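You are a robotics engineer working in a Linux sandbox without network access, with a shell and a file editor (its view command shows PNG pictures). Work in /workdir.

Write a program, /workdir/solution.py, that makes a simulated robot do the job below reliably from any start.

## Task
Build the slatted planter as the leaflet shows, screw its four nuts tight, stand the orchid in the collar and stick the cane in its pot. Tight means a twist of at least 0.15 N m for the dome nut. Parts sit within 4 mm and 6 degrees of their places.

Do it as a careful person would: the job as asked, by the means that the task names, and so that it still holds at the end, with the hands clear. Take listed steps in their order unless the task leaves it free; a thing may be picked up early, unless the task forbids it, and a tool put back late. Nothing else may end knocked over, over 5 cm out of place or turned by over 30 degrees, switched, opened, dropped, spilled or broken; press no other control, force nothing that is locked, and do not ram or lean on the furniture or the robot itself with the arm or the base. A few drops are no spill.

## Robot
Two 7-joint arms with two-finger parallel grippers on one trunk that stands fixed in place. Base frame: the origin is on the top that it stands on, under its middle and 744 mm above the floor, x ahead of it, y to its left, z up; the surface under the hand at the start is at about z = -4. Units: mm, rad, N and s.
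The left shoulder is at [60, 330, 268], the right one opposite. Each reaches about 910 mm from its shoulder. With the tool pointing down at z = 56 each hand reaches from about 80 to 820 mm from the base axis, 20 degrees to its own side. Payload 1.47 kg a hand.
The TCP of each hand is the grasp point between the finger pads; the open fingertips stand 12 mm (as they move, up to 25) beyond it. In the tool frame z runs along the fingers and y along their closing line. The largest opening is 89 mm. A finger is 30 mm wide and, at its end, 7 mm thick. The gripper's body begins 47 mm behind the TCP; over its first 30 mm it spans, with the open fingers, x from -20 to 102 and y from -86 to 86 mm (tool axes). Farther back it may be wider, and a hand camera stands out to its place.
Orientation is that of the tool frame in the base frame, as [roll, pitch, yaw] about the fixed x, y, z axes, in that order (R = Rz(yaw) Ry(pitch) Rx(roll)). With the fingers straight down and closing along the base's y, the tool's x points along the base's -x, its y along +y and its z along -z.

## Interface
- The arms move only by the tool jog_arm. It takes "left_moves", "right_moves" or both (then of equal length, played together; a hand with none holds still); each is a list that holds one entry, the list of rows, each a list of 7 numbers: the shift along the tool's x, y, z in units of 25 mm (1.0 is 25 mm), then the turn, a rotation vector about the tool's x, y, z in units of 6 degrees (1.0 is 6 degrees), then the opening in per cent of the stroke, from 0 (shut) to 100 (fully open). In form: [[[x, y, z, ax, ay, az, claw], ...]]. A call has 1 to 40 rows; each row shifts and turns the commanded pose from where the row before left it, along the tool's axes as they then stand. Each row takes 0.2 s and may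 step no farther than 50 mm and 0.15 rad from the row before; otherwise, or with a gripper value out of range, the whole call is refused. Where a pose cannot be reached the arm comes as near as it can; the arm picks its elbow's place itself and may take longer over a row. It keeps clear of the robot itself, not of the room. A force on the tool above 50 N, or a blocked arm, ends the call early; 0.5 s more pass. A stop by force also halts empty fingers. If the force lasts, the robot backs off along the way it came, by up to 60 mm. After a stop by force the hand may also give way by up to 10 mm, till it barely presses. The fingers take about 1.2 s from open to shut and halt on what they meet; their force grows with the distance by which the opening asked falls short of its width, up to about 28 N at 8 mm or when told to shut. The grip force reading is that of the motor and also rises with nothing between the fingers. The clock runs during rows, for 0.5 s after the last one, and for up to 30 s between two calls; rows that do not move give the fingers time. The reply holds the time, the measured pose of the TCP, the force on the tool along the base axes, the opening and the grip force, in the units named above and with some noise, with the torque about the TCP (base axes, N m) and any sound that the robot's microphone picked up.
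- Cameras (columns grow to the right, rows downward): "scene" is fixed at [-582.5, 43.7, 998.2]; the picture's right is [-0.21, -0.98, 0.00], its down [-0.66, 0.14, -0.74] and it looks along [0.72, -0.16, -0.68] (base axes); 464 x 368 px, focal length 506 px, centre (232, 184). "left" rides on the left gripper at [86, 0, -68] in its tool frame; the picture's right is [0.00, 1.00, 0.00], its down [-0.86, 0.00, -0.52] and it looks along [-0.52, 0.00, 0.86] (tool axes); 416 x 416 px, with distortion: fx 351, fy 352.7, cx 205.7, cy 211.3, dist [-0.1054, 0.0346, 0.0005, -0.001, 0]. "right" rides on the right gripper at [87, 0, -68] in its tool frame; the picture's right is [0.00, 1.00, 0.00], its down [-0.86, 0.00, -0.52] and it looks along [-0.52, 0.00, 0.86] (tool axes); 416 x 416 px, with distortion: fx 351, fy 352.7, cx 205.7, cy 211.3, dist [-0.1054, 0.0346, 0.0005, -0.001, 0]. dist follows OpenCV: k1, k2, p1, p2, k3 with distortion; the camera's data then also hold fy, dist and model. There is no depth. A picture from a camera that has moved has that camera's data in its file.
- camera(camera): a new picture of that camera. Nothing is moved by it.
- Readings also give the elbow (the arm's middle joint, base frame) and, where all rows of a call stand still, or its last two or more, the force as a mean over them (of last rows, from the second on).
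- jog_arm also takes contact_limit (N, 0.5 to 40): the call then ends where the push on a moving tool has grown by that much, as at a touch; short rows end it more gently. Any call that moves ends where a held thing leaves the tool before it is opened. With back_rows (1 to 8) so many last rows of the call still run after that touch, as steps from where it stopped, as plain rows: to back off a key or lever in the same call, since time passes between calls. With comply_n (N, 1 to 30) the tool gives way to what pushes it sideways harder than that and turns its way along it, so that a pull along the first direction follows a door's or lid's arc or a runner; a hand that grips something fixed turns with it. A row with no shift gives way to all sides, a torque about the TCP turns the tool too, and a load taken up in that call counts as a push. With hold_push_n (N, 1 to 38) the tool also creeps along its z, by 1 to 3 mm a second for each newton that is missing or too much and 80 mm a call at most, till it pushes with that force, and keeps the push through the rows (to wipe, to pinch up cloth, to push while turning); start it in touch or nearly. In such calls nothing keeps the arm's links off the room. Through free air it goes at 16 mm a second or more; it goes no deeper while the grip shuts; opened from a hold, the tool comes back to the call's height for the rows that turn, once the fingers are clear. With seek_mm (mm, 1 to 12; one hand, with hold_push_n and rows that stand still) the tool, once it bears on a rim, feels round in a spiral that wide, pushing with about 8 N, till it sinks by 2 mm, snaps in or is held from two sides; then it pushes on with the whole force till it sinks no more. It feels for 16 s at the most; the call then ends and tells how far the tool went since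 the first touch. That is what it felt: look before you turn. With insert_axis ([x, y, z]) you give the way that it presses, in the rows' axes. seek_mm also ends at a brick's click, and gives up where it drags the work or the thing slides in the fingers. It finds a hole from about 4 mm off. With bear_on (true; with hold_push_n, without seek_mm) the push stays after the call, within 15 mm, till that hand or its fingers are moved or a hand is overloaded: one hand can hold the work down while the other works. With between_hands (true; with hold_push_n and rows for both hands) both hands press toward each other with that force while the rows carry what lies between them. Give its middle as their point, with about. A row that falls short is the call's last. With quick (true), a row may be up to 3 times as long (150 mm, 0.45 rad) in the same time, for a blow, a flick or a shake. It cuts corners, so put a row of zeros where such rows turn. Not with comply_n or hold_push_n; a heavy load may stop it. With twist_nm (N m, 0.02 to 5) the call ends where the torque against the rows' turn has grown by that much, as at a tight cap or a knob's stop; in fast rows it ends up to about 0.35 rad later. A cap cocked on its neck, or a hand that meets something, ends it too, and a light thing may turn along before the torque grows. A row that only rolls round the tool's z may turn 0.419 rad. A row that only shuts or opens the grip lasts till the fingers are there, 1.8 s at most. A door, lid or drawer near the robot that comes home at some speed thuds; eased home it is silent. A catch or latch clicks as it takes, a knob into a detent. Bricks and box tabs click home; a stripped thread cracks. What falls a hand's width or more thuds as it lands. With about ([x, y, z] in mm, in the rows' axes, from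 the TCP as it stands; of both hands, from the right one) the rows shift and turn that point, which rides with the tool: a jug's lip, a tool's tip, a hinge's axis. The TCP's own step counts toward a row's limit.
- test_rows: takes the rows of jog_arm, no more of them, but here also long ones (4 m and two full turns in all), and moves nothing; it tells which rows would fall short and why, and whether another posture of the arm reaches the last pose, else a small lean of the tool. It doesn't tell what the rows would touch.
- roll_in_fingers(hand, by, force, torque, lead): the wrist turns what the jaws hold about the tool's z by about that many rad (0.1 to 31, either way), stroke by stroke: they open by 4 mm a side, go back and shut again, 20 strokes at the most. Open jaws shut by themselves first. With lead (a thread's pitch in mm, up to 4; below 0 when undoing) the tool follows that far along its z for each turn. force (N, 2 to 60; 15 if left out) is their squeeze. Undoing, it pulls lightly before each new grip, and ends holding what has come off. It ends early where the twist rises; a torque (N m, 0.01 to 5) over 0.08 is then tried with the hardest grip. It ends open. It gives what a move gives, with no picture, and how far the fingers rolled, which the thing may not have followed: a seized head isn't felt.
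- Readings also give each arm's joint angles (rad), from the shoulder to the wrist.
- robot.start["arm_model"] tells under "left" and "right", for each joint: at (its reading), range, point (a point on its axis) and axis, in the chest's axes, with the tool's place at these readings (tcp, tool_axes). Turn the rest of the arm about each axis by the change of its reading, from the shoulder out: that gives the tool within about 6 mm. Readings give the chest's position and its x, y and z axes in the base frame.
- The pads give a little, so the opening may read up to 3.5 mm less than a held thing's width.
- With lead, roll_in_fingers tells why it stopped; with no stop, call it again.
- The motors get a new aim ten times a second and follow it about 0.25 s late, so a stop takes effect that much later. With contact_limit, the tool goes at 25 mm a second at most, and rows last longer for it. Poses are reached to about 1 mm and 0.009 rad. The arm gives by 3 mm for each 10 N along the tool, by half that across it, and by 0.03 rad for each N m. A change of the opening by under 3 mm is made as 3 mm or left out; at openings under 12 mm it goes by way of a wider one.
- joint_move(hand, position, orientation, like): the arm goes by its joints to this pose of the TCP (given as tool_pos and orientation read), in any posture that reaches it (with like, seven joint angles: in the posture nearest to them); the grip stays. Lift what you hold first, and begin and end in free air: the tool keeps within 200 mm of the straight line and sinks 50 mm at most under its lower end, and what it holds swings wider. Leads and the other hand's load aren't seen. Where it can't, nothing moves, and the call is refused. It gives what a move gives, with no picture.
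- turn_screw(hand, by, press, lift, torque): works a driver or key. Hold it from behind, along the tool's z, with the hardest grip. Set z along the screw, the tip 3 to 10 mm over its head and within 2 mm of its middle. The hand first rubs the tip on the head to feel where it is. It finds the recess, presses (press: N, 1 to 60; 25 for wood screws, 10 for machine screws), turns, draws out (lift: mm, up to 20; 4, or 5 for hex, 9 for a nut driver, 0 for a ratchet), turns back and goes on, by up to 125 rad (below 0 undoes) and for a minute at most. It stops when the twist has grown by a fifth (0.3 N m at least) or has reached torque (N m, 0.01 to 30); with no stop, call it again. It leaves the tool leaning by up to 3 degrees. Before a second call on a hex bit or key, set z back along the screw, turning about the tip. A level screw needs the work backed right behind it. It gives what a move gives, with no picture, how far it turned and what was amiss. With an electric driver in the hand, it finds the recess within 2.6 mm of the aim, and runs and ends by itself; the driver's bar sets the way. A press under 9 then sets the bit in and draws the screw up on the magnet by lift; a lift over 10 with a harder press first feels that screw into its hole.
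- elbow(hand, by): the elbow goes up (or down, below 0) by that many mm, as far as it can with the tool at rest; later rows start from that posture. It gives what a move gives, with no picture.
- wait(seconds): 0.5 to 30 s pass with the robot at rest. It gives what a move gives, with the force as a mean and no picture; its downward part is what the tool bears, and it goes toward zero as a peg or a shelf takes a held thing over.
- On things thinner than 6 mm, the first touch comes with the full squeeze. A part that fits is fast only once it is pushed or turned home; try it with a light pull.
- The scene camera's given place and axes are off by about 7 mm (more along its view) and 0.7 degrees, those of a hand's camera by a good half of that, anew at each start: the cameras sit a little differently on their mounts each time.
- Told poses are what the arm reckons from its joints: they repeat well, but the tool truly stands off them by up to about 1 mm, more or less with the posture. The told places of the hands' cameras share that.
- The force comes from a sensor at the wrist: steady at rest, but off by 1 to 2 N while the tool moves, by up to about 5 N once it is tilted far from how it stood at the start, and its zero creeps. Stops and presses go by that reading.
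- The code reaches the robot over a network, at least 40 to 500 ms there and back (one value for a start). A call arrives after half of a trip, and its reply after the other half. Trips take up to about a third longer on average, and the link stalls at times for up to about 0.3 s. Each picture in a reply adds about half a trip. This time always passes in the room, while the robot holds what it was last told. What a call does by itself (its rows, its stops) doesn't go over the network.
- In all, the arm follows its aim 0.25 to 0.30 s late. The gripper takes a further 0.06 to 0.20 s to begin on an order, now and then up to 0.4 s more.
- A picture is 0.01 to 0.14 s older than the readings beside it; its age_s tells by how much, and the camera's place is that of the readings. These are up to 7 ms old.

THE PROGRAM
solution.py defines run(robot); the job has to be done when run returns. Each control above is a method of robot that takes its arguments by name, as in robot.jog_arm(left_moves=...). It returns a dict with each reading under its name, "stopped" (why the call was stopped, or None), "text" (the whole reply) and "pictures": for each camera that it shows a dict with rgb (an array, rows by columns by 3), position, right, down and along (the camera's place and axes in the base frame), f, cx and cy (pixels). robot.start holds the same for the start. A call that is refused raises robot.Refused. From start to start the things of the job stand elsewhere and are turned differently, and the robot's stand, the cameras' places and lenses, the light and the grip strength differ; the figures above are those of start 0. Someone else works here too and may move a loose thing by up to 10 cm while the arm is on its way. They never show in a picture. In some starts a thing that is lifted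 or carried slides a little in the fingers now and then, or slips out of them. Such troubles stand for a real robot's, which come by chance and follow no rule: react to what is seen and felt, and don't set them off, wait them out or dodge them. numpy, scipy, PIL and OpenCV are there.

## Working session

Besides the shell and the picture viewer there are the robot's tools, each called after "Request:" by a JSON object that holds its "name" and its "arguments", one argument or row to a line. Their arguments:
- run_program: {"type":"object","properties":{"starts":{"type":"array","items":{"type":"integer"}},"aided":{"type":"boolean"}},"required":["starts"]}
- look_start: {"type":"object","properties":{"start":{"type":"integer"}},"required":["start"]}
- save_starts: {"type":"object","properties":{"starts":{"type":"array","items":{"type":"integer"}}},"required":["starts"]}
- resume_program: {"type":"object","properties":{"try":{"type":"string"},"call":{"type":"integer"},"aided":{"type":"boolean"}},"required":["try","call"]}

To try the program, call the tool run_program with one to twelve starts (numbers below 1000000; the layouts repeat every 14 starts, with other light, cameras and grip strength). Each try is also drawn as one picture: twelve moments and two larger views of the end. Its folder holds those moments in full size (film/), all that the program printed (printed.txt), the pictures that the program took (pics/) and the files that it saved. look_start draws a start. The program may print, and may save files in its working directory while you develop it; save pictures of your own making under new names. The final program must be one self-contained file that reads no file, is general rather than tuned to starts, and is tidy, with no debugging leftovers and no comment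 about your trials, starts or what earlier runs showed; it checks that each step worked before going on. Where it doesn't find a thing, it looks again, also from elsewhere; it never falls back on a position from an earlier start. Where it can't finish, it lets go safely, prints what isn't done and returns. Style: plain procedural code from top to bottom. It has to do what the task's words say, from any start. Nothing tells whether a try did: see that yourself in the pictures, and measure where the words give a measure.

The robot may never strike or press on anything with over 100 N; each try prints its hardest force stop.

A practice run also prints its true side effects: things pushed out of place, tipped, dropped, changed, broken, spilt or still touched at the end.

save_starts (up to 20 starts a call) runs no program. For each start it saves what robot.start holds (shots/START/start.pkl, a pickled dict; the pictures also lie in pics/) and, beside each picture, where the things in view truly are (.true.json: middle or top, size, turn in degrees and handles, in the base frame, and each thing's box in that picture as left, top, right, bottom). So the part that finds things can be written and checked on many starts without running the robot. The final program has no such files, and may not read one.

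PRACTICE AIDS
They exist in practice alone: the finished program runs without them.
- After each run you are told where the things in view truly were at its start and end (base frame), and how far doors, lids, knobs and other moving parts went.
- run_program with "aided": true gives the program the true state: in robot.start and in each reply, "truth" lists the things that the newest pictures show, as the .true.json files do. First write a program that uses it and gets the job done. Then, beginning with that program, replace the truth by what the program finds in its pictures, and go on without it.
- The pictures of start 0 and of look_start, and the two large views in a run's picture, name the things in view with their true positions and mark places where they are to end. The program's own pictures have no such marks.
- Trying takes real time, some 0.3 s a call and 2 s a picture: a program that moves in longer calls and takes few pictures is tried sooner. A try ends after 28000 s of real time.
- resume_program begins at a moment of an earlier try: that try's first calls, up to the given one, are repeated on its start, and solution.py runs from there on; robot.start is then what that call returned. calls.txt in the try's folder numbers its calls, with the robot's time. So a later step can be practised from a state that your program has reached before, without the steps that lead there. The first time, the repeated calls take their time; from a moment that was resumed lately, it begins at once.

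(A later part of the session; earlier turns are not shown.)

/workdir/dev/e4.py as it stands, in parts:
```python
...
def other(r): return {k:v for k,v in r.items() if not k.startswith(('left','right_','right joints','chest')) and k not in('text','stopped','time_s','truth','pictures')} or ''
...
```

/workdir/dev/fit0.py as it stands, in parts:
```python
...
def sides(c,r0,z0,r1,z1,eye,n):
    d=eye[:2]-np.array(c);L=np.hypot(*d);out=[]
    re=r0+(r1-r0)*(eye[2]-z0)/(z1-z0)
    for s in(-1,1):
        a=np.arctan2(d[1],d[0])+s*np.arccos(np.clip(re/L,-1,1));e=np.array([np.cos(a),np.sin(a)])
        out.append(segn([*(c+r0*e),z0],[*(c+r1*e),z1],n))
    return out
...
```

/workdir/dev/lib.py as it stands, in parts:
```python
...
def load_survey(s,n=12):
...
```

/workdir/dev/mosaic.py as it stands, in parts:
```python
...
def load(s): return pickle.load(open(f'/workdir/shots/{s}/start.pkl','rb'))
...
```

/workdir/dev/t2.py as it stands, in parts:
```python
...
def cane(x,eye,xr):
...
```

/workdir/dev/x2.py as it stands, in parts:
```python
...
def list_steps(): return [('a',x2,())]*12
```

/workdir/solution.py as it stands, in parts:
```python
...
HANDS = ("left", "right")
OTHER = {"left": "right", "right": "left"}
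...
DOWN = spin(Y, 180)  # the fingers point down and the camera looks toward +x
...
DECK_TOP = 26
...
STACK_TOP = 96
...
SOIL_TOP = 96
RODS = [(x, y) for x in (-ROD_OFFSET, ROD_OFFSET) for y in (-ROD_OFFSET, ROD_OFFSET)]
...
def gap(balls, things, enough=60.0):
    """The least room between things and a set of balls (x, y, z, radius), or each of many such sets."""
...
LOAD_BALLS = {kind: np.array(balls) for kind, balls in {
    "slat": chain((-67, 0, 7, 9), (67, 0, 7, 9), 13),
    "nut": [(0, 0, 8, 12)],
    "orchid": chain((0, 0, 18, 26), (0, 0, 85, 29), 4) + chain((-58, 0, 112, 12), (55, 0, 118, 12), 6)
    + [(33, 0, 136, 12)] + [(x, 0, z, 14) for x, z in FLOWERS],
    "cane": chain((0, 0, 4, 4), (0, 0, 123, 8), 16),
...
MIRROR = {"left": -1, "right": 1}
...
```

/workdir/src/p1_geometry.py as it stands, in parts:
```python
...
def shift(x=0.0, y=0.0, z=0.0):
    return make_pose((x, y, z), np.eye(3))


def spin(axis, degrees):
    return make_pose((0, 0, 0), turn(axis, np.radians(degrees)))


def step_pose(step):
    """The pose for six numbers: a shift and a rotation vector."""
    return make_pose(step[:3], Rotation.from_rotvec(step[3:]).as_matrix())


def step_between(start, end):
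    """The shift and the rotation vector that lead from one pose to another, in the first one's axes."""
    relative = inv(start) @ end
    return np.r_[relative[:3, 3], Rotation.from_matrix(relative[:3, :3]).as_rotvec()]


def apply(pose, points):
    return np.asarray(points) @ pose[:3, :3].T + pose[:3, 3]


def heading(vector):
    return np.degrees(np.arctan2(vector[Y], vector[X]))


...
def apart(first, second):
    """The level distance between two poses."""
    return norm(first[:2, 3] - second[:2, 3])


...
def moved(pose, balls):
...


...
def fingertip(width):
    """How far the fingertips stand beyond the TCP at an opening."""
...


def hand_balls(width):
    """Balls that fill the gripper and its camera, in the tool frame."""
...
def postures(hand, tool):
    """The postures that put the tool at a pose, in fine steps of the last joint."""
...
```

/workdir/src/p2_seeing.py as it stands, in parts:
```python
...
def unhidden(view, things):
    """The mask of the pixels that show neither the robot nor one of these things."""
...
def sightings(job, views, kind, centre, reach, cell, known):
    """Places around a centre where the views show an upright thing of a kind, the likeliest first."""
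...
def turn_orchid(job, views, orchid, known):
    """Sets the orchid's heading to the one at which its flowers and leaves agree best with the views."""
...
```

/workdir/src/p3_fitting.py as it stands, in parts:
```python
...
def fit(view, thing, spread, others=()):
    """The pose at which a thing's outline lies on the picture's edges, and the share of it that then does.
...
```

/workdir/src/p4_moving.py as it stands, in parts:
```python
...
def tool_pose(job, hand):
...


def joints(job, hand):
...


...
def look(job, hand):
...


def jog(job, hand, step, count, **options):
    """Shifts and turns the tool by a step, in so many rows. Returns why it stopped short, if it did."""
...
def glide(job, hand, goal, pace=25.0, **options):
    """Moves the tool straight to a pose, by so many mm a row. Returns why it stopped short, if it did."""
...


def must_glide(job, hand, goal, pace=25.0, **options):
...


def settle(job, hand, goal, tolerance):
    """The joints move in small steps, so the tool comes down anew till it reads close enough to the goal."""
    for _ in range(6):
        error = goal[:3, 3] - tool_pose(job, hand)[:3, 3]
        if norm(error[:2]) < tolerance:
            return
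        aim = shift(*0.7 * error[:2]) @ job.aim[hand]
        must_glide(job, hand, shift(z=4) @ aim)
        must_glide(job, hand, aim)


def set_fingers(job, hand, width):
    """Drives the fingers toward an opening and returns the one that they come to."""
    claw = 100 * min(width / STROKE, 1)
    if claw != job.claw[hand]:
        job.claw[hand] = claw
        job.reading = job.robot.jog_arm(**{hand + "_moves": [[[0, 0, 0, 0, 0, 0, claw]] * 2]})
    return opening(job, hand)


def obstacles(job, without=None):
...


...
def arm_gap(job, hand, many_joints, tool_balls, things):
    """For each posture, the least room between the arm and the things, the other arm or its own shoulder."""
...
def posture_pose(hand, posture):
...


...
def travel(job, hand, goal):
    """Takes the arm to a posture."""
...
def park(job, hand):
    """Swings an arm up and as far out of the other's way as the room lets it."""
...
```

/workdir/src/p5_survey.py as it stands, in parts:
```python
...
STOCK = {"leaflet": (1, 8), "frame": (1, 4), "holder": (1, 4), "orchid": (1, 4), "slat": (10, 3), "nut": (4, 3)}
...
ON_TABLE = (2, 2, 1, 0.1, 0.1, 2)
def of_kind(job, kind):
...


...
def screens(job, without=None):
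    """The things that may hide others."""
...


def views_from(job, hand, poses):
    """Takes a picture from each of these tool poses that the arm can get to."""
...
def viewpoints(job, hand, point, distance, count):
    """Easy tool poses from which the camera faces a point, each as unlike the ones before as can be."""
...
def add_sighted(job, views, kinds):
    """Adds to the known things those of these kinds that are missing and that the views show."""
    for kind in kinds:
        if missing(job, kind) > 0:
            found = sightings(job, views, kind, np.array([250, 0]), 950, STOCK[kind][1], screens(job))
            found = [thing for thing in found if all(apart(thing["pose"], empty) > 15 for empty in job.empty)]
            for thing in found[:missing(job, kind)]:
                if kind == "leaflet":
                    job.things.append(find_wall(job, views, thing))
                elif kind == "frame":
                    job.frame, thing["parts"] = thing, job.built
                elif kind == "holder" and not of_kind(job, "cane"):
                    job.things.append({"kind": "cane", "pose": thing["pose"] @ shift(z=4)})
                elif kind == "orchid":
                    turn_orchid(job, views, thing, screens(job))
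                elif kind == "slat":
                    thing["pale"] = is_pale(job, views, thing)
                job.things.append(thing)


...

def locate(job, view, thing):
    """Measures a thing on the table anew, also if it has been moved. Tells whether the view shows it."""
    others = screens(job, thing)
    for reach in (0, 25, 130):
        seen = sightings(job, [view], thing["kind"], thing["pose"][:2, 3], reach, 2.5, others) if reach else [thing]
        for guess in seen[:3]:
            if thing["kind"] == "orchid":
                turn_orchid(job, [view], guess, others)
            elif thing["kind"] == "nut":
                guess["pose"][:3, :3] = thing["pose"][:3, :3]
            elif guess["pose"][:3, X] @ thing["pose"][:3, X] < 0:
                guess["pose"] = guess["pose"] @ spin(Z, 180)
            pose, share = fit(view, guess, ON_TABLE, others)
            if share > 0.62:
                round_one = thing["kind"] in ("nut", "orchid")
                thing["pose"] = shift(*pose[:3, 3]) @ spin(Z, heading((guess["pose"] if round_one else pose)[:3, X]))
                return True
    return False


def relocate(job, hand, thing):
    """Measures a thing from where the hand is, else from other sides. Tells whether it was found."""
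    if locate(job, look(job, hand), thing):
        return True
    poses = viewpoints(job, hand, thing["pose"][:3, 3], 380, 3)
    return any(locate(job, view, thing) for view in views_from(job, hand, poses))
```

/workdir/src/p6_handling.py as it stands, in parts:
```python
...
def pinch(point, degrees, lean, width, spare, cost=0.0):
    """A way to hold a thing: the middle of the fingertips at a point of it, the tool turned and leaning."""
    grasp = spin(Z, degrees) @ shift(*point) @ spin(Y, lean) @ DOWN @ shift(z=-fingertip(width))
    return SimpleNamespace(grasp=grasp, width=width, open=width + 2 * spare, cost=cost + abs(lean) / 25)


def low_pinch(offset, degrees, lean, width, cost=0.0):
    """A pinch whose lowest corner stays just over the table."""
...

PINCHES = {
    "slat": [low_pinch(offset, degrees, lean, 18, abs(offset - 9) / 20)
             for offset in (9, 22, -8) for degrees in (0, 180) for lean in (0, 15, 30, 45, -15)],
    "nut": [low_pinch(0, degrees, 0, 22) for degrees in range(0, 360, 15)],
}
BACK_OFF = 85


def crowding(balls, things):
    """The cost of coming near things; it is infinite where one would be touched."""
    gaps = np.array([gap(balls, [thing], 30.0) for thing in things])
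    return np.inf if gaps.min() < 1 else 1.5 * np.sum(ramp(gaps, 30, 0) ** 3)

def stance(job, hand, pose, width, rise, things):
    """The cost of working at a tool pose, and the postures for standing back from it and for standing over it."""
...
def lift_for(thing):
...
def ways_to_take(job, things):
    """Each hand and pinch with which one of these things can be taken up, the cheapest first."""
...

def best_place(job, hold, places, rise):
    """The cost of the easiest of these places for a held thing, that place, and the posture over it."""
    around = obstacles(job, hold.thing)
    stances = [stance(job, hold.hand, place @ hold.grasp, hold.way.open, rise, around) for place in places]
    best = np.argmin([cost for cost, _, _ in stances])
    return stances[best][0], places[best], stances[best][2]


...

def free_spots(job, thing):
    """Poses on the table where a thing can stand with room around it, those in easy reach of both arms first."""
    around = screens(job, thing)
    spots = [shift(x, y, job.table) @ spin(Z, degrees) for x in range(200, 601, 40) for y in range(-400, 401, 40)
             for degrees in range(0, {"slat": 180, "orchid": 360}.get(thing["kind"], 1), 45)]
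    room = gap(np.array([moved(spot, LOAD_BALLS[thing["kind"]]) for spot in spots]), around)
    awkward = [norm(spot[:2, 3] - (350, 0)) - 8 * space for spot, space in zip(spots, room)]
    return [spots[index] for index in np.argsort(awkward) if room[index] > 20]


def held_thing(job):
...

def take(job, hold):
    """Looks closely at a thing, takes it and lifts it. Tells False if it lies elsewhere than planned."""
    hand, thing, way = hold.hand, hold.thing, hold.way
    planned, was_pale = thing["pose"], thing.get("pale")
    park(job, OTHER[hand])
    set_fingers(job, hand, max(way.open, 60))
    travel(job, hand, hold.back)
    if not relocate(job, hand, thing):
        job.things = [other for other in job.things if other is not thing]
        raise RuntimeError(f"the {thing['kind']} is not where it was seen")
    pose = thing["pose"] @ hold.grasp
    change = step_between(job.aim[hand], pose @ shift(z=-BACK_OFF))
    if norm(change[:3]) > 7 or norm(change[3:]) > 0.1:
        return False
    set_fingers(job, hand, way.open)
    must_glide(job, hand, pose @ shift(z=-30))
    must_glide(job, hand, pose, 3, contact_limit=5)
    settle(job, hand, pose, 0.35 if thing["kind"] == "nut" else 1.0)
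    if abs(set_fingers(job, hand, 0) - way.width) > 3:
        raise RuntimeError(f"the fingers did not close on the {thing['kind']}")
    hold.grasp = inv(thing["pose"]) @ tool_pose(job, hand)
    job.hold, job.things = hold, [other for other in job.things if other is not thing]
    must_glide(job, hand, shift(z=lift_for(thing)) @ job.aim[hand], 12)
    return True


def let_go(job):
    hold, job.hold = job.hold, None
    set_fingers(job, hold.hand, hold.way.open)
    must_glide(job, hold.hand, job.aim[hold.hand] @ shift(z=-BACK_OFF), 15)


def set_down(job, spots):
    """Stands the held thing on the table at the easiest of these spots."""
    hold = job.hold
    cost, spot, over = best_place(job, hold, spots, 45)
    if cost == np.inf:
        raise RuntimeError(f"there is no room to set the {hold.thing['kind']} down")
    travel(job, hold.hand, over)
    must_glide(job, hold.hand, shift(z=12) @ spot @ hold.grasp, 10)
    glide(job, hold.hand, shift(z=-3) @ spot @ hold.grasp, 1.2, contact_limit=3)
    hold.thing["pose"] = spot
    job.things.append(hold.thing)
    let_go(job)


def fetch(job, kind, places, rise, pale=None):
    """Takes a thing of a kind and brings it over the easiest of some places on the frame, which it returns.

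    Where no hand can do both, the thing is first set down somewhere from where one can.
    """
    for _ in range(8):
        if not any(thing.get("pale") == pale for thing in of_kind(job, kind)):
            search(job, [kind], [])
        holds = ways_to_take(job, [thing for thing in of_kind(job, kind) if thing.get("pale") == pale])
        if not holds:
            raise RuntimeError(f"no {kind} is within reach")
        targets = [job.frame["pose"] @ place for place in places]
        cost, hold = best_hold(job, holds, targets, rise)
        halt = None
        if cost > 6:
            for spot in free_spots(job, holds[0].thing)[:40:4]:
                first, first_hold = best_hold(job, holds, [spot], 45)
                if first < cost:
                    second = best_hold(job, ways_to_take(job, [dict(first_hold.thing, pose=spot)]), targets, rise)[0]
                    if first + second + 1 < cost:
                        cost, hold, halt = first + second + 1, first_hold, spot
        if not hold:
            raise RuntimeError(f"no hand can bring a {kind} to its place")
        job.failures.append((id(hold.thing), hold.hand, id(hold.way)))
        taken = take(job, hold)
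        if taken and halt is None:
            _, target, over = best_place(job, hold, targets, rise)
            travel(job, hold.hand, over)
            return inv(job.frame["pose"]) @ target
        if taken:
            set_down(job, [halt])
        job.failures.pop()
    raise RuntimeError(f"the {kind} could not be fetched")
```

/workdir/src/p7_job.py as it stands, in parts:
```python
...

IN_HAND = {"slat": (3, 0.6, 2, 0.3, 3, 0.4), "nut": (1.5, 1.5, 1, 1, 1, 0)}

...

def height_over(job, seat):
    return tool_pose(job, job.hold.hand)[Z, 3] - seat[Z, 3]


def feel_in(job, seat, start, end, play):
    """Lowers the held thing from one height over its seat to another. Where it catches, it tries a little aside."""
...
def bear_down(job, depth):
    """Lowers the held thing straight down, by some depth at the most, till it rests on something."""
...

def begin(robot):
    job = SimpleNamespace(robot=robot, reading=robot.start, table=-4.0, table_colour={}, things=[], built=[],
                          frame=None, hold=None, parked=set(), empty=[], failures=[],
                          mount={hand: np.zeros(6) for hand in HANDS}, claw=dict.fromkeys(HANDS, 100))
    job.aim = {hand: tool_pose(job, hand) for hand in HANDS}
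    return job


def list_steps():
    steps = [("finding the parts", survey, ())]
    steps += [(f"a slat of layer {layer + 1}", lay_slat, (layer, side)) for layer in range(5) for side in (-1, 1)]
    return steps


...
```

```bash
cd /workdir/dev && cat > t15.py <<'E'
from lib import *
o=[dict(kind='orchid',pose=shift())]
for deg,lean,off in ((180,0,-7),(0,0,7),(0,15,7),(0,30,7),(0,30,0),(180,-15,-7),(180,-15,0),(180,-30,-7),(150,0,-7),(120,0,-7),(90,0,-7),(90,30,7),(60,30,7),(30,30,7),(60,15,7)):
    out=[]
    for depth in (20,30,40,50,60,70,80,90):
        p=pinch((off,0,116),deg,lean,13.6,6);g=shift(z=96-depth)@p.grasp
        out.append(min(gap(moved(shift(z=u)@g,hand_balls(13.6)),o) for u in range(0,depth,5)))
    print(deg,lean,off,np.array(out))
E
python3 t15.py; cat ../start0/pics/000_scene.json | head -50; python3 - <<'E'
import json,glob
for f in glob.glob('/workdir/shots/8/pics/*.true.json')[:1]:
    d=json.load(open(f));print(json.dumps(d)[:3000])
E
```

```text
180 0 -7 [ 8.21  4.09  4.09  4.09  4.09  4.09  0.62 -0.73]
0 0 7 [ 8.21  4.09  4.09  4.09  4.09  4.09  0.62 -0.73]
0 15 7 [11.3   5.38  5.12  5.12  5.12  2.95 -0.4  -1.03]
0 30 7 [14.54  7.94  6.89  6.89  6.89  2.03 -1.09 -1.4 ]
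0 30 0 [11.18  3.31  1.36  1.36  1.36  1.36  1.36 -0.87]
180 -15 -7 [11.3   5.38  5.12  5.12  5.12  2.95 -0.4  -1.03]
180 -15 0 [9.19 1.15 0.66 0.66 0.66 0.66 0.66 0.66]
180 -30 -7 [14.54  7.94  6.89  6.89  6.89  2.03 -1.09 -1.4 ]
150 0 -7 [ 5.54 -1.61 -1.61 -1.61 -1.61 -1.61 -1.61 -5.83]
120 0 -7 [ 5.31 -3.37 -3.37 -3.37 -4.11 -5.15 -5.97 -6.07]
90 0 -7 [  5.46  -2.    -4.    -9.8  -11.13 -12.47 -13.   -13.  ]
90 30 7 [ 5.41 -1.28 -2.   -2.   -2.   -2.   -2.18 -3.32]
60 30 7 [ 9.03  1.51 -1.78 -1.78 -1.78 -1.78 -1.78 -4.57]
30 30 7 [12.01  3.37  1.45  1.45  1.45 -0.95 -3.75 -6.32]
60 15 7 [ 7.55 -1.37 -2.77 -2.77 -2.77 -2.77 -3.01 -4.27]
{"position": [-582.5, 43.7, 998.2], "right": [-0.2138, -0.9769, 0.0], "down": [-0.6612, 0.1447, -0.7362], "along": [0.7191, -0.1574, -0.6768], "f": 505.5, "cx": 232.0, "cy": 184.0, "age_s": 0.112}{"time_s": 0.0, "things": [{"name": "planter frame", "centre": [467.0, -45.0, 48.0], "size": [148.0, 148.0, 105.0], "yaw": 158.0, "tilt": 0, "foot_top_z": [-4.0, 101.0], "box": [207, 135, 259, 191]}, {"name": "dark slat", "centre": [190.0, 140.0, 3.0], "size": [148.0, 18.0, 14.0], "yaw": -35.0, "tilt": 0, "foot_top_z": [-4.0, 10.0], "box": [119, 163, 151, 172]}, {"name": "dark slat", "centre": [372.0, 144.0, 3.0], "size": [148.0, 18.0, 14.0], "yaw": -103.0, "tilt": 0, "foot_top_z": [-4.0, 10.0], "box": [174, 136, 187, 165]}, {"name": "pale slat", "centre": [247.0, -138.0, 3.0], "size": [148.0, 18.0, 14.0], "yaw": -178.0, "tilt": 0, "foot_top_z": [-4.0, 10.0], "box": [151, 202, 203, 229]}, {"name": "pale slat", "centre": [475.0, -253.0, 3.0], "size": [148.0, 18.0, 14.0], "yaw": 36.0, "tilt": 0, "foot_top_z": [-4.0, 10.0], "box": [258, 194, 283, 234]}, {"name": "dark slat", "centre": [236.0, -22.0, 3.0], "size": [148.0, 18.0, 14.0], "yaw": -76.0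, "tilt": 0, "foot_top_z": [-4.0, 10.0], "box": [143, 177, 176, 208]}, {"name": "dark slat", "centre": [256.0, 383.0, 3.0], "size": [148.0, 18.0, 14.0], "yaw": 112.0, "tilt": 0, "foot_top_z": [-4.0, 10.0], "box": [111, 117, 141, 135]}, {"name": "pale slat", "centre": [343.0, -514.0, 3.0], "size": [148.0, 18.0, 14.0], "yaw": 13.0, "tilt": 0, "foot_top_z": [-4.0, 10.0], "box": [260, 287, 312, 338]}, {"name": "pale slat", "centre": [207.0, -320.0, 3.0], "size": [148.0, 18.0, 14.0], "yaw": -55.0, "tilt": 0, "foot_top_z": [-4.0, 10.0], "box": [163, 255, 221, 287]}, {"name": "dark slat", "centre": [557.0, 282.0, 3.0], "size": [148.0, 18.0, 14.0], "yaw": 95.0, "tilt": 0, "foot_top_z": [-4.0, 10.0], "box": [199, 108, 223, 129]}, {"name": "dark slat", "centre": [449.0, 368.0, 3.0], "size": [148.0, 18.0, 14.0], "yaw": -178.0, "tilt": 0, "foot_top_z": [-4.0, 10.0], "box": [157, 108, 194, 123]}, {"name": "potted orchid", "centre": [526.0, -403.0, 99.0], "size": [146.0, 55.0, 206.0], "yaw": -166.0, "tilt": 0, "foot_top_z": [-4.0, 202.0], "box": [308, 173, 350, 254]}, {"name": "orchid cane", "centre": [324.0, -397.0, 65.0], "size": [14.0, 14.0, 130.0], "yaw": -84.0, "tilt": 3, "foot_top_z": [-1.0, 130.0], "box": [249, 237, 258, 269]}, {"name": "dome nut", "centre": [309.0, 38.0, 5.0], "size": [23.0, 23.0, 18.0], "yaw": 85.0, "tilt": 0, "foot_top_z": [-4.0, 14.0], "box": [171, 169, 179, 177]}, {"name": "dome nut", "centre": [325.0, -51.0, 5.0], "size": [23.0, 23.0, 18.0], "yaw": 53.0, "tilt": 0, "foot_top_z": [-4.0, 14.0], "box": [187, 184, 195, 192]}, {"name": "dome nut", "centre": [337.0, 422.0, 5.0], "size": [23.0, 23.0, 18.0], "yaw": -101.0, "tilt": 0, "foot_top_z": [-4.0, 14.0], "box": [141, 113, 147, 119]}]}
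```

```bash
cd /workdir && cat > dev/ed.py <<'E'
def sub(f,a,b,n=1):
    s=open(f).read();assert s.count(a)>=1,(f,a);open(f,'w').write(s.replace(a,b) if n==0 else s.replace(a,b,n))
def between(f,a,b,new):
    s=open(f).read();i=s.index(a);j=s.index(b,i) if b else len(s);open(f,'w').write(s[:i]+new+s[j:])
P1,P2,P3,P4,P5,P6,P7=[f'/workdir/src/{n}.py' for n in 'p1_geometry p2_seeing p3_fitting p4_moving p5_survey p6_handling p7_job'.split()]
E
cd dev && python3 - <<'E'
from ed import *
between(P5,'def locate(',None,'''def locate(job, view, thing):
    """Measures a thing on the table anew, also if it has been moved. Tells whether the view shows it."""
    if thing["kind"] == "cane":
        return any(locate_cane(job, view, thing, holder) for holder in of_kind(job, "holder"))
    others = [other for other in screens(job, thing) if other["kind"] != "cane"]
    for reach in (0, 25, 130):
        seen = sightings(job, [view], thing["kind"], thing["pose"][:2, 3], reach, 2.5, others) if reach else [thing]
        for guess in (dict(thing, pose=each["pose"]) for each in seen[:3]):
            if thing["kind"] in ("nut", "orchid"):
                guess["pose"][:3, :3] = thing["pose"][:3, :3]
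            elif guess["pose"][:3, X] @ thing["pose"][:3, X] < 0:
                guess["pose"] = guess["pose"] @ spin(Z, 180)
            pose, share = fit(view, guess, ON_TABLE, others)
            if share > 0.62:
                round_one = thing["kind"] in ("nut", "orchid")
                thing["pose"] = shift(*pose[:3, 3]) @ spin(Z, heading((guess["pose"] if round_one else pose)[:3, X]))
                if thing["kind"] == "orchid":
                    turn_orchid(job, [view], thing, others)
                return True
    return False


def locate_cane(job, view, cane, holder):
    """Measures the holder, and then how the cane leans in it."""
    if not locate(job, view, holder):
        return False
    upright = {"kind": "cane", "pose": shift(*apply(holder["pose"], (0, 0, 3)))}
    cane["pose"], share = fit(view, upright, (0.7, 0.7, 0.5, 2.5, 2.5, 0), screens(job, cane))
    return share > 0.55


def relocate(job, hand, thing):
    """Measures a thing from where the hand is, else from other sides. Tells whether it was found."""
    if locate(job, look(job, hand), thing):
        return True
    poses = viewpoints(job, hand, apply(thing["pose"], BOUNDS[thing["kind"]][0]), 380, 3)
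    return any(locate(job, view, thing) for view in views_from(job, hand, poses))


''')
sub(P5,'''{"kind": "cane", "pose": thing["pose"] @ shift(z=4)}''','''{"kind": "cane", "pose": shift(*apply(thing["pose"], (0, 0, 3)))}''')
between(P6,'PINCHES = {','BACK_OFF =','''PINCHES = {
    "slat": [low_pinch(offset, degrees, lean, 18, abs(offset - 9) / 20)
             for offset in (9, 22, -8) for degrees in (0, 180) for lean in (0, 15, 30, 45, -15)],
    "nut": [low_pinch(offset, degrees, lean, 22)
            for degrees in range(0, 360, 30) for offset, lean in ((0, 0), (-11, 20), (-10, 40))],
    "orchid": [pinch((x, 0, z), degrees, lean, 55, 6, cost) for x, z, degrees, lean, cost in (
        (5.8, 90, 180, -20, 0), (6.4, 93.6, 180, -40, 0), (-6.4, 93.6, 0, 45, 0),
        (-3.5, 74, 75, 60, 0), (-3.5, 74, -75, 60, 0), (-3.5, 72, 95, 60, 0.5), (-3.5, 72, -95, 60, 0.5))],
    "cane": [pinch((offset, 0, 116), degrees, lean, 13.6, 8, 0.5 * (offset > 0))
             for degrees in range(0, 360, 30) for offset, lean in ((-7, 0), (-7, -20), (7, 0), (7, 15), (7, 30))],
}
''')
between(P6,'def best_place','def free_spots','''def best_place(job, hold, places, rise, judged):
    """The cost of the easiest of these places for a held thing, that place, and the posture over it.

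    The stances that have been judged are kept in a dict, as many pinches of a round thing lead to the same ones.
    """
    around, stances = obstacles(job, hold.thing), []
    for place in places:
        key = hold.hand, *np.round(place @ hold.grasp, 2).ravel()
        if key not in judged:
            judged[key] = stance(job, hold.hand, place @ hold.grasp, hold.way.open, rise, around)
        stances.append(judged[key])
    best = np.argmin([cost for cost, _, _ in stances])
    return stances[best][0], places[best], stances[best][2]


def best_hold(job, holds, places, rise, toll=None):
    """The cost and the hold that is best for both taking up and setting down at one of these places."""
    best, judged = (np.inf, None), {}
    for hold in holds:
        cost = hold.cost + (toll(hold) if toll else 0)
        if cost < best[0]:
            cost += best_place(job, hold, places, rise, judged)[0]
        if cost < best[0]:
            best = cost, hold
    return best


''')
between(P6,'def take(','def let_go','''def take(job, hold):
    """Looks closely at a thing, takes it and lifts it. Tells False if it lies elsewhere than planned."""
    hand, thing, way = hold.hand, hold.thing, hold.way
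    park(job, OTHER[hand])
    set_fingers(job, hand, max(way.open, 60))
    travel(job, hand, hold.back)
    if not relocate(job, hand, thing):
        job.things = [other for other in job.things if other is not thing]
        raise RuntimeError(f"the {thing['kind']} is not where it was seen")
    pose = shift(*thing["pose"][:3, 3]) @ spin(Z, heading(thing["pose"][:3, X])) @ hold.grasp
    pose[:3, 3] += apply(thing["pose"] @ hold.grasp, (0, 0, 18)) - apply(pose, (0, 0, 18))
    change = step_between(job.aim[hand], pose @ shift(z=-BACK_OFF))
    if norm(change[:3]) > 9 or norm(change[3:]) > 0.15:
        return False
    set_fingers(job, hand, way.open)
    must_glide(job, hand, pose @ shift(z=-BACK_OFF if thing["kind"] == "orchid" else -30))
    must_glide(job, hand, pose, 3, contact_limit=5)
    if abs(set_fingers(job, hand, 0) - way.width) > 3.5:
        raise RuntimeError(f"the fingers did not close on the {thing['kind']}")
    hold.grasp = inv(thing["pose"]) @ tool_pose(job, hand)
    job.hold, job.things = hold, [other for other in job.things if other is not thing]
    must_glide(job, hand, shift(*lift_for(thing) * thing["pose"][:3, Z]) @ job.aim[hand], 8)
    return True


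''')
sub(P6,'best_place(job, hold, spots, 45)','best_place(job, hold, spots, 45, {})')
sub(P6,'def fetch(job, kind, places, rise, pale=None):','def fetch(job, kind, places, rise, pale=None, toll=None):')
sub(P6,'cost, hold = best_hold(job, holds, targets, rise)','cost, hold = best_hold(job, holds, targets, rise, toll)')
sub(P6,'''                    second = best_hold(job, ways_to_take(job, [dict(first_hold.thing, pose=spot)]), targets, rise)[0]
''','''                    onward = ways_to_take(job, [dict(first_hold.thing, pose=spot)])
                    second = best_hold(job, onward, targets, rise, toll)[0]
''')
sub(P6,'''            _, target, over = best_place(job, hold, targets, rise)
''','''            planned = SimpleNamespace(**{**vars(hold), "grasp": hold.way.grasp})
            cost, target, over = best_place(job, planned, targets, rise, {})
            if cost == np.inf:
                raise RuntimeError(f"the {kind} cannot be brought to its place")
''')
sub(P6,'width=width, open=width + 2 * spare,','lean=lean, width=width, open=width + 2 * spare,')
between(P4,'def settle(','def set_fingers','')
between(P7,'IN_HAND =','def height_over','''# How far a held thing may be from where the fingers are thought to have it.
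IN_HAND = {"slat": (3, 0.6, 2, 0.3, 3, 0.4), "nut": (1.5, 1.5, 1, 1, 1, 0), "orchid": (2, 2, 1, 1, 1, 0),
           "cane": (3, 3, 1, 1.5, 1.5, 0)}
PITCH = 1.0
TIGHT = 0.25


def line_up(job, place):
    """Measures the held thing and the frame in one picture. Returns the tool's pose with the thing at its place."""
    hold = job.hold
    view = look(job, hold.hand)
    pose, share = fit(view, held_thing(job), IN_HAND[hold.thing["kind"]], [job.frame])
    if share < 0.6:
        raise RuntimeError(f"the {hold.thing['kind']} does not show in the fingers")
    hold.grasp = inv(pose) @ tool_pose(job, hold.hand)
    view.free = cv2.erode(unhidden(view, [held_thing(job)]), np.ones((5, 5)))
    if not locate(job, view, job.frame):
        raise RuntimeError("the frame does not show")
    return job.frame["pose"] @ place @ hold.grasp


''')
between(P7,'def begin(','def begin(','''def posed(job, hand, posture):
    """The job as it would stand with an arm in another posture."""
    return SimpleNamespace(**{**vars(job), "reading": {**job.reading, hand + "_joint angles": posture}})


def best_press(job, hand, rod):
    """The cost, the tool's pose and the posture to start from, for pressing on the top slat across from a rod."""
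    options, around = [], obstacles(job)
    for along, degrees, lean, roll in product((0, -rod[Y] / 2), range(-90, 91, 45), (25, 50), (0, 90, 270)):
        spot = np.array([-rod[X], along, STACK_TOP + 6])
        pose = job.frame["pose"] @ shift(*spot) @ spin(Z, heading(spot[:2] - rod) + degrees) @ spin(Y, lean) @ DOWN
        pose = pose @ shift(7 if roll else 15) @ spin(Z, roll) @ shift(z=-fingertip(0))
        cost, back, _ = stance(job, hand, pose, 0, 10, around)
        options.append((cost, pose, back))
    return min(options, key=lambda option: option[0])


def hold_frame(job, hand, rod):
    """Presses the frame down with shut fingers, so that it does not turn with the nut."""
    cost, pose, back = best_press(job, hand, rod)
    if cost == np.inf:
        raise RuntimeError("the frame cannot be held")
    set_fingers(job, hand, 0)
    travel(job, hand, back)
    must_glide(job, hand, pose, 10)
    free = job.reading[hand + "_ft_force"][Z]
    glide(job, hand, shift(z=-12) @ pose, 1.2, contact_limit=3)
    for _ in range(4):
        must_glide(job, hand, shift(z=-1.2) @ job.aim[hand])
        if job.reading[hand + "_ft_force"][Z] - free > 6:
            return
    raise RuntimeError("the fingers do not bear on the frame")


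def free_turn(job, hand):
    """How many degrees the wrist can turn back and ahead, in steps of one flat of a nut."""
    turns = np.arange(30, 300, 30)
    limits = []
    for way in (-1, 1):
        many = joints(job, hand) + np.outer(np.radians(way * MIRROR[hand] * turns), np.eye(7)[6])
        free = (way * MIRROR[hand] * many[:, 6] < 2.3) & (arm_gap(job, hand, many, hand_balls(34), screens(job, job.frame)) > 8)
        limits.append(30 * np.cumprod(free).sum())
    return limits


def twist(job, hand, degrees, pace, advance=0.0, **options):
    """Turns the tool about its axis by so many degrees a row, while it advances along it."""
    return jog(job, hand, np.r_[0, 0, advance, 0, 0, np.radians(degrees)], int(abs(degrees) / pace) + 1, **options)


def screw_down(job, seat):
    """Turns the held nut down its rod, stroke by stroke, till it withstands a firm twist."""
    hand, width = job.hold.hand, job.hold.way.open
    back, ahead = free_turn(job, hand)
    stroke, turned = back + ahead, 0
    while stroke and turned < 11 * 360:
        advance = min(PITCH * ahead / 360, height_over(job, seat) + 1)
        before = joints(job, hand)[6]
        stopped = twist(job, hand, ahead, 20, advance, twist_nm=0.1)
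        if stopped and twist(job, hand, 40, 1.5, twist_nm=TIGHT):
            return
        turned += ahead
        set_fingers(job, hand, width)
        twist(job, hand, -stroke, 23)
        set_fingers(job, hand, 0)
        ahead = stroke
    raise RuntimeError("the nut does not get tight")


def fit_nut(job, rod):
    """Sets a nut on a rod and screws it tight, while the other hand holds the frame."""
    places = [shift(*rod, STACK_TOP) @ spin(Z, degrees) for degrees in range(0, 360, 30)]
    tolls = {}
    for hand in HANDS:
        upright = SimpleNamespace(thing=None, hand=hand, way=PINCHES["nut"][0], grasp=PINCHES["nut"][0].grasp)
        cost, _, posture = best_place(job, upright, [job.frame["pose"] @ place for place in places], 5, {})
        tolls[hand] = best_press(posed(job, hand, posture), OTHER[hand], rod)[0] if cost < np.inf else np.inf
    place = fetch(job, "nut", places, 36, toll=lambda hold: np.inf if hold.way.lean else tolls[hold.hand])
    helper = OTHER[job.hold.hand]
    seat = line_up(job, place)
    if not feel_in(job, seat, 12, 6.8, 0.5):
        raise RuntimeError("the nut does not go onto the rod")
    bear_down(job, 6)
    hold_frame(job, helper, rod)
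    screw_down(job, seat)
    job.built.append(("nut", place))
    let_go(job)
    must_glide(job, helper, shift(z=10) @ job.aim[helper], 4)
    must_glide(job, helper, job.aim[helper] @ shift(z=-BACK_OFF), 15)


def stand_orchid(job):
    """Stands the pot in the collar."""
    place = fetch(job, "orchid", [shift(z=DECK_TOP) @ spin(Z, degrees) for degrees in (0, 180)], 115)
    seat = line_up(job, place)
    must_glide(job, job.hold.hand, shift(z=100) @ seat, 10)
    if not feel_in(job, seat, 15, 5, 1.0):
        raise RuntimeError("the pot does not go into the collar")
    bear_down(job, 9)
    job.built.append(("orchid", place))
    let_go(job)


def stick_cane(job):
    """Sticks the cane into the hole in the middle of the pot."""
    hole = job.built[-1][1] @ shift(z=SOIL_TOP - HOLE_DEPTH)
    place = fetch(job, "cane", [hole @ spin(Z, degrees) for degrees in range(0, 360, 30)], HOLE_DEPTH + 125)
    seat = line_up(job, place)
    must_glide(job, job.hold.hand, shift(z=HOLE_DEPTH + 115) @ seat, 10)
    must_glide(job, job.hold.hand, shift(z=HOLE_DEPTH + 15) @ seat, 10)
    seat = line_up(job, place)
    if not feel_in(job, seat, HOLE_DEPTH + 4, HOLE_DEPTH - 8, 1.0):
        raise RuntimeError("the cane does not go into the hole")
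    bear_down(job, HOLE_DEPTH + 20)
    job.built.append(("cane", place))
    let_go(job)


''')
sub(P7,'PITCH = 1.0','HOLE_DEPTH = 50\nPITCH = 1.0')
sub(P7,'''    return steps
''','''    steps += [("a nut", fit_nut, (rod,)) for rod in RODS]
    return steps + [("the orchid", stand_orchid, ()), ("the cane", stick_cane, ())]
''')
E
cat > mklay.py <<'E'
from lib import *
import json
L={}
for s in range(14):
    job,V,T=load_survey(s)
    job.things=[];job.built=[];job.empty=[]
    add_sighted(job,V,list(STOCK))
    # snap to truth where known
    for t in job.things:
        c=[u for u in T if u['kind']==t['kind'] and apart(u['pose'],t['pose'])<15]
        if c and t['kind']=='orchid': t['pose'][:3,:3]=c[0]['pose'][:3,:3]
    for u in T:
        if u['kind']=='slat' and not any(apart(u['pose'],t['pose'])<15 for t in job.things if t['kind']=='slat'):
            w=min(of_kind(job,'slat'),key=lambda t:t['score']);print('fix',w['pose'][:2,3],u['pose'][:2,3]);w['pose']=u['pose'].copy();w['pose'][2,3]=-4;w['pale']='pale' in u['name']
    st=pickle.load(open(f'../shots/{s}/start.pkl','rb'))
    L[s]=(job.things,{k:v for k,v in st.items() if k.startswith(('left_','right_'))})
    print(s,len(job.things),sum(t.get('pale',0) for t in job.things),[(t['kind'],*t['pose'][:2,3].astype(int).tolist(),int(heading(t['pose'][:,0]))) for t in job.things if t['kind'] in('frame','orchid','cane')],flush=True)
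pickle.dump(L,open('layouts.pkl','wb'))
E
time python3 mklay.py
```

```text
0 20 4 [('frame', 486, -160, 126), ('cane', 754, -452, 0), ('orchid', 806, -328, -6)]
1 20 4 [('frame', 314, -160, 59), ('cane', 166, -528, 0), ('orchid', 382, -460, 167)]
2 20 4 [('frame', 238, -116, 105), ('cane', 346, -532, 0), ('orchid', 466, -332, -90)]
3 20 4 [('frame', 478, 140, 174), ('cane', 386, -228, 0), ('orchid', 530, -204, 62)]
fix [ 337. -120.] [634. 171.]
4 20 5 [('frame', 550, -64, 114), ('cane', 626, 204, 0), ('orchid', 862, 328, 41)]
5 20 4 [('frame', 430, -108, 90), ('cane', 426, -536, 0), ('orchid', 466, -276, 102)]
6 20 4 [('frame', 262, -312, 87), ('cane', 178, -636, 0), ('orchid', 318, -628, -5)]
7 20 4 [('frame', 334, -204, 0), ('cane', 190, -508, 0), ('orchid', 450, -452, 55)]
8 20 4 [('frame', 466, -44, 159), ('cane', 318, -400, 0), ('orchid', 518, -408, -166)]
9 20 4 [('frame', 414, -92, 177), ('cane', 258, -448, 0), ('orchid', 498, -484, -125)]
10 20 4 [('frame', 330, -188, 177), ('cane', 334, -516, 0), ('orchid', 470, -560, -88)]
11 20 4 [('frame', 378, -196, 81), ('cane', 410, -520, 0), ('orchid', 566, -576, 167)]
12 20 4 [('frame', 286, -80, 159), ('cane', 282, -436, 0), ('orchid', 494, -372, 164)]
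13 20 4 [('frame', 350, 248, 87), ('cane', 382, -124, 0), ('orchid', 562, -60, 11)]
real	3m37.434s
user	3m41.037s
sys	0m3.724s
```

```bash
cd /workdir/dev && cat > dry.py <<'E'
# offline kinematic dry run: python3 dry.py LAYOUT[:seed] ...
import lib,traceback
from lib import *
G=vars(lib)
L=pickle.load(open('layouts.pkl','rb'))
class Ref(Exception): pass
S=SimpleNamespace()
def read():
    r={'stopped':None}
    for h in HANDS:
        p=posture_pose(h,S.q[h]);r[h+'_tool_pos']=p[:3,3];r[h+'_orientation']=Rotation.from_matrix(p[:3,:3]).as_euler('xyz')
        r[h+'_joint angles']=S.q[h];r[h+'_width']=S.w[h];S.f+=7;r[h+'_ft_force']=[0,0,S.f]
    return r
class Bot:
    Refused=Ref
    def joint_move(s,hand,like,**k): S.q[hand]=np.array(like);S.moves+=1;return read()
def jog_(job,hand,step,count,**o):
    n=int(norm(step[:3])/30+norm(step[3:])/.3)+1
    for i in range(1,n+1):
        Q=postures(hand,job.aim[hand]@step_pose(step*i/n))
        if not len(Q) or abs(Q-S.q[hand]).max(1).min()>.6: return 'the arm fell short'
        S.q[hand]=Q[norm(Q-S.q[hand],axis=1).argmin()]
    job.aim[hand]=job.aim[hand]@step_pose(step);job.reading=read()
def fingers_(job,hand,w):
    S.w[hand]=w if w or job.hold and job.hold.hand!=hand else S.grip;job.reading=read();return S.w[hand]
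_take=take
def take_(job,hold):
    S.grip=hold.way.width;S.log.append('%s%.1f/%d'%(hold.hand[0],hold.cost,hold.way.lean));return _take(job,hold)
def line_(job,place,*a): S.seat=job.frame['pose']@place@job.hold.grasp;return S.seat
_bp=best_press
def screw_(job,*a): S.log.append('turn%s press%.1f'%(list(map(int,free_turn(job,job.hold.hand))),S.pc))
def bp_(*a): r=_bp(*a);S.pc=r[0];return r
G.update(jog=jog_,set_fingers=fingers_,take=take_,relocate=lambda *a:True,line_up=line_,screw_down=screw_,best_press=bp_,
  bear_down=lambda job,d:G['must_glide'](job,job.hold.hand,S.seat),search=lambda *a,**k:None,check_part=lambda *a,**k:True)
for a in sys.argv[1:]:
    s,*seed=map(int,a.split(':'));things,st=pickle.loads(pickle.dumps(L[s]))
    if s==4:
        for t in things:
            if t['kind'] in('cane','holder'): t['pose'][:2,3]=(874,201)
        P=[t for t in things if t.get('pale')];min(P,key=lambda t:t['score'])['pale']=False
    if seed:
        rng=np.random.default_rng(seed[0]*100+s)
        for t in rng.permutation([t for t in things if t['kind'] in('slat','nut','orchid','frame','holder')]):
            for _ in range(20):
                p=shift(*rng.uniform(-70,70,2))@t['pose']@spin(Z,rng.uniform(-180,180))
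                B=LOAD_BALLS.get(t['kind'],np.array([(x,y,20,20.) for x in(-1,0,1) for y in(-1,0,1)])*([56,56,1,1] if t['kind']=='frame' else [15,15,1,1]))
                if gap(moved(p,B),[u for u in things if u is not t and u['kind']!='cane']+[dict(kind='trunk',pose=shift())])>15:
                    t['pose']=p
                    if t['kind']=='holder': [u for u in things if u['kind']=='cane'][0]['pose'][:2,3]=p[:2,3]
                    break
    S.q={h:np.array(st[h+'_joint angles']) for h in HANDS};S.w=dict.fromkeys(HANDS,88.8);S.f=0;S.moves=0
    bot=Bot();bot.start=read();job=begin(bot);job.things=things;job.frame=of_kind(job,'frame')[0];job.built=job.frame['parts']
    out=[];T0=time.time()
    for name,step,args in list_steps()[1:]:
        S.log=[];t0=time.time();m=S.moves
        try: step(job,*args)
        except RuntimeError as e: out.append('FAIL %s: %s %s'%(name,e,S.log));break
        out.append(('' if 'slat' in name else '\n   '+name+' ')+' '.join(S.log)+'[%d,%.0fs]'%(S.moves-m,time.time()-t0))
    print(a,' '.join(out),'total %.0fs'%(time.time()-T0),flush=True)
E
export OMP_NUM_THREADS=1; (timeout 560 python3 dry.py 3 8 0 4 6 1 2 > o1.txt 2>&1 &  timeout 560 python3 dry.py 5 7 9 10 11 12 13 > o2.txt 2>&1; wait); cat o1.txt o2.txt
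```

```text
3 r1.3/0[4,3s] r1.8/15[4,2s] r1.2/0[4,2s] r1.6/0[3,2s] r3.4/30[4,2s] l2.7/-15[5,1s] l1.8/0[3,1s] l1.7/0[3,1s] l1.3/0[2,1s] l1.5/0[3,1s] 
   a nut l1.1/0 turn[0, 0] press0.9[4,3s] FAIL a nut: no hand can bring a nut to its place [] total 25s
8 r1.3/0[4,3s] r1.2/0[4,3s] r1.2/0[4,2s] r1.2/0[4,2s] r1.3/0[2,2s] r1.8/15[2,1s] r1.7/-15[3,1s] r3.6/0[6,1s] r2.3/30[3,1s] l1.4/0 l1.3/0[7,7s] FAIL a nut: the right arm has no clear way ['l1.2/0'] total 31s
0 l1.2/0[4,4s] l1.3/0[3,3s] r1.4/0 r1.2/0[8,8s] r1.2/0[3,1s] r1.2/0[3,2s] r1.2/0[3,2s] r1.8/0[3,1s] r3.2/15[4,1s] r1.2/0[2,1s] r2.3/15[3,1s] 
   a nut r1.2/0 turn[0, 120] press0.9[5,4s] 
   a nut r1.5/0 turn[0, 0] press0.8[7,3s] FAIL a nut: no hand can bring a nut to its place [] total 36s
4 r1.3/0[3,3s] r1.2/0[4,3s] r1.2/0[4,1s] r1.9/0[3,1s] r1.3/0[4,2s] r2.3/15[3,1s] r3.0/45[2,0s] l2.6/0[6,1s] l1.2/0[3,1s] l2.1/-15[3,0s] FAIL a nut: no hand can bring a nut to its place [] total 25s
6 l1.2/0[3,3s] FAIL a slat of layer 1: no hand can bring a slat to its place [] total 10s
1 l1.8/15[4,3s] l1.2/0[4,2s] l1.6/0[4,1s] l1.8/-15[4,1s] l1.3/0[2,2s] l1.7/0[4,2s] r2.3/15 r1.3/0[9,5s] r3.3/0[7,1s] r1.3/0[2,1s] r2.1/-15[3,1s] 
   a nut r1.2/0 turn[0, 60] press0.9[6,4s] 
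   a nut l1.3/0 l1.3/0 r2.0/0 turn[0, 0] press1.1[13,19s] FAIL a nut: no hand can bring a nut to its place [] total 49s
2 l1.3/0[4,4s] l1.5/0[4,3s] l1.2/0[3,1s] l1.3/0[2,1s] l1.3/0[4,2s] l2.2/15[3,1s] r1.9/0 r1.3/0[8,7s] r2.5/15[4,1s] r2.6/0[3,1s] r4.1/45[3,0s] FAIL a nut: the arm fell short ['r1.2/0'] total 25s
5 l1.2/0[4,3s] l1.2/0[4,2s] l1.2/0[4,2s] l4.0/45[3,1s] l1.2/0[2,2s] l2.3/-15[2,1s] r1.4/0 r1.2/0[10,11s] r1.2/0[3,1s] r1.9/0[2,1s] FAIL a slat of layer 5: no slat is within reach [] total 24s
7 r1.3/0[5,3s] r1.7/-15[4,3s] r2.2/-15[4,2s] r3.1/-15[3,1s] r1.2/0[3,2s] r1.8/-15[2,1s] r4.4/-15[4,1s] r4.5/0[6,1s] r1.3/0[3,1s] r2.5/15[3,1s] 
   a nut r1.2/0 turn[60, 0] press0.9[5,3s] FAIL a nut: no hand can bring a nut to its place [] total 30s
9 r1.3/0[5,4s] r1.2/0[3,3s] r1.7/-15[4,2s] r1.8/0[5,2s] r1.3/0[4,2s] r1.8/-15[3,2s] r1.9/-15[3,1s] r2.3/-15[3,1s] r1.8/0[4,1s] r1.3/0[3,1s] FAIL a nut: the left arm has no clear way ['r1.2/0'] total 25s
10 l1.2/0[4,3s] l1.2/0[3,2s] l1.5/0[4,1s] l2.9/15[3,1s] l1.3/0[4,2s] l1.6/0[3,1s] l2.6/30[4,1s] r3.0/-15[5,1s] r1.3/0[2,1s] r3.1/15[2,0s] FAIL a nut: no hand can bring a nut to its place [] total 24s
11 l1.2/0[4,3s] l1.4/0[4,2s] l2.1/0[4,1s] r1.4/0 r1.3/0[9,10s] r1.6/0[2,2s] r1.8/0[2,1s] FAIL a slat of layer 4: the arm fell short ['r1.7/-15'] total 21s
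12 r2.2/-15[4,3s] r1.2/0[2,2s] r1.3/0[4,2s] r1.3/0[4,1s] r1.5/0[2,2s] r1.9/0[3,1s] r3.0/30[3,1s] r3.5/0[6,1s] r2.6/30[3,1s] r3.1/15[5,1s] FAIL a nut: the left arm has no clear way ['r1.2/0'] total 22s
13 l1.2/0[4,2s] l1.2/0[3,2s] l1.2/0[3,2s] l1.2/0[3,2s] l1.9/0[3,1s] l1.2/0[3,1s] l2.0/-15[3,1s] l3.1/30[3,1s] l1.9/0[4,1s] FAIL a slat of layer 5: no slat is within reach [] total 12s
```

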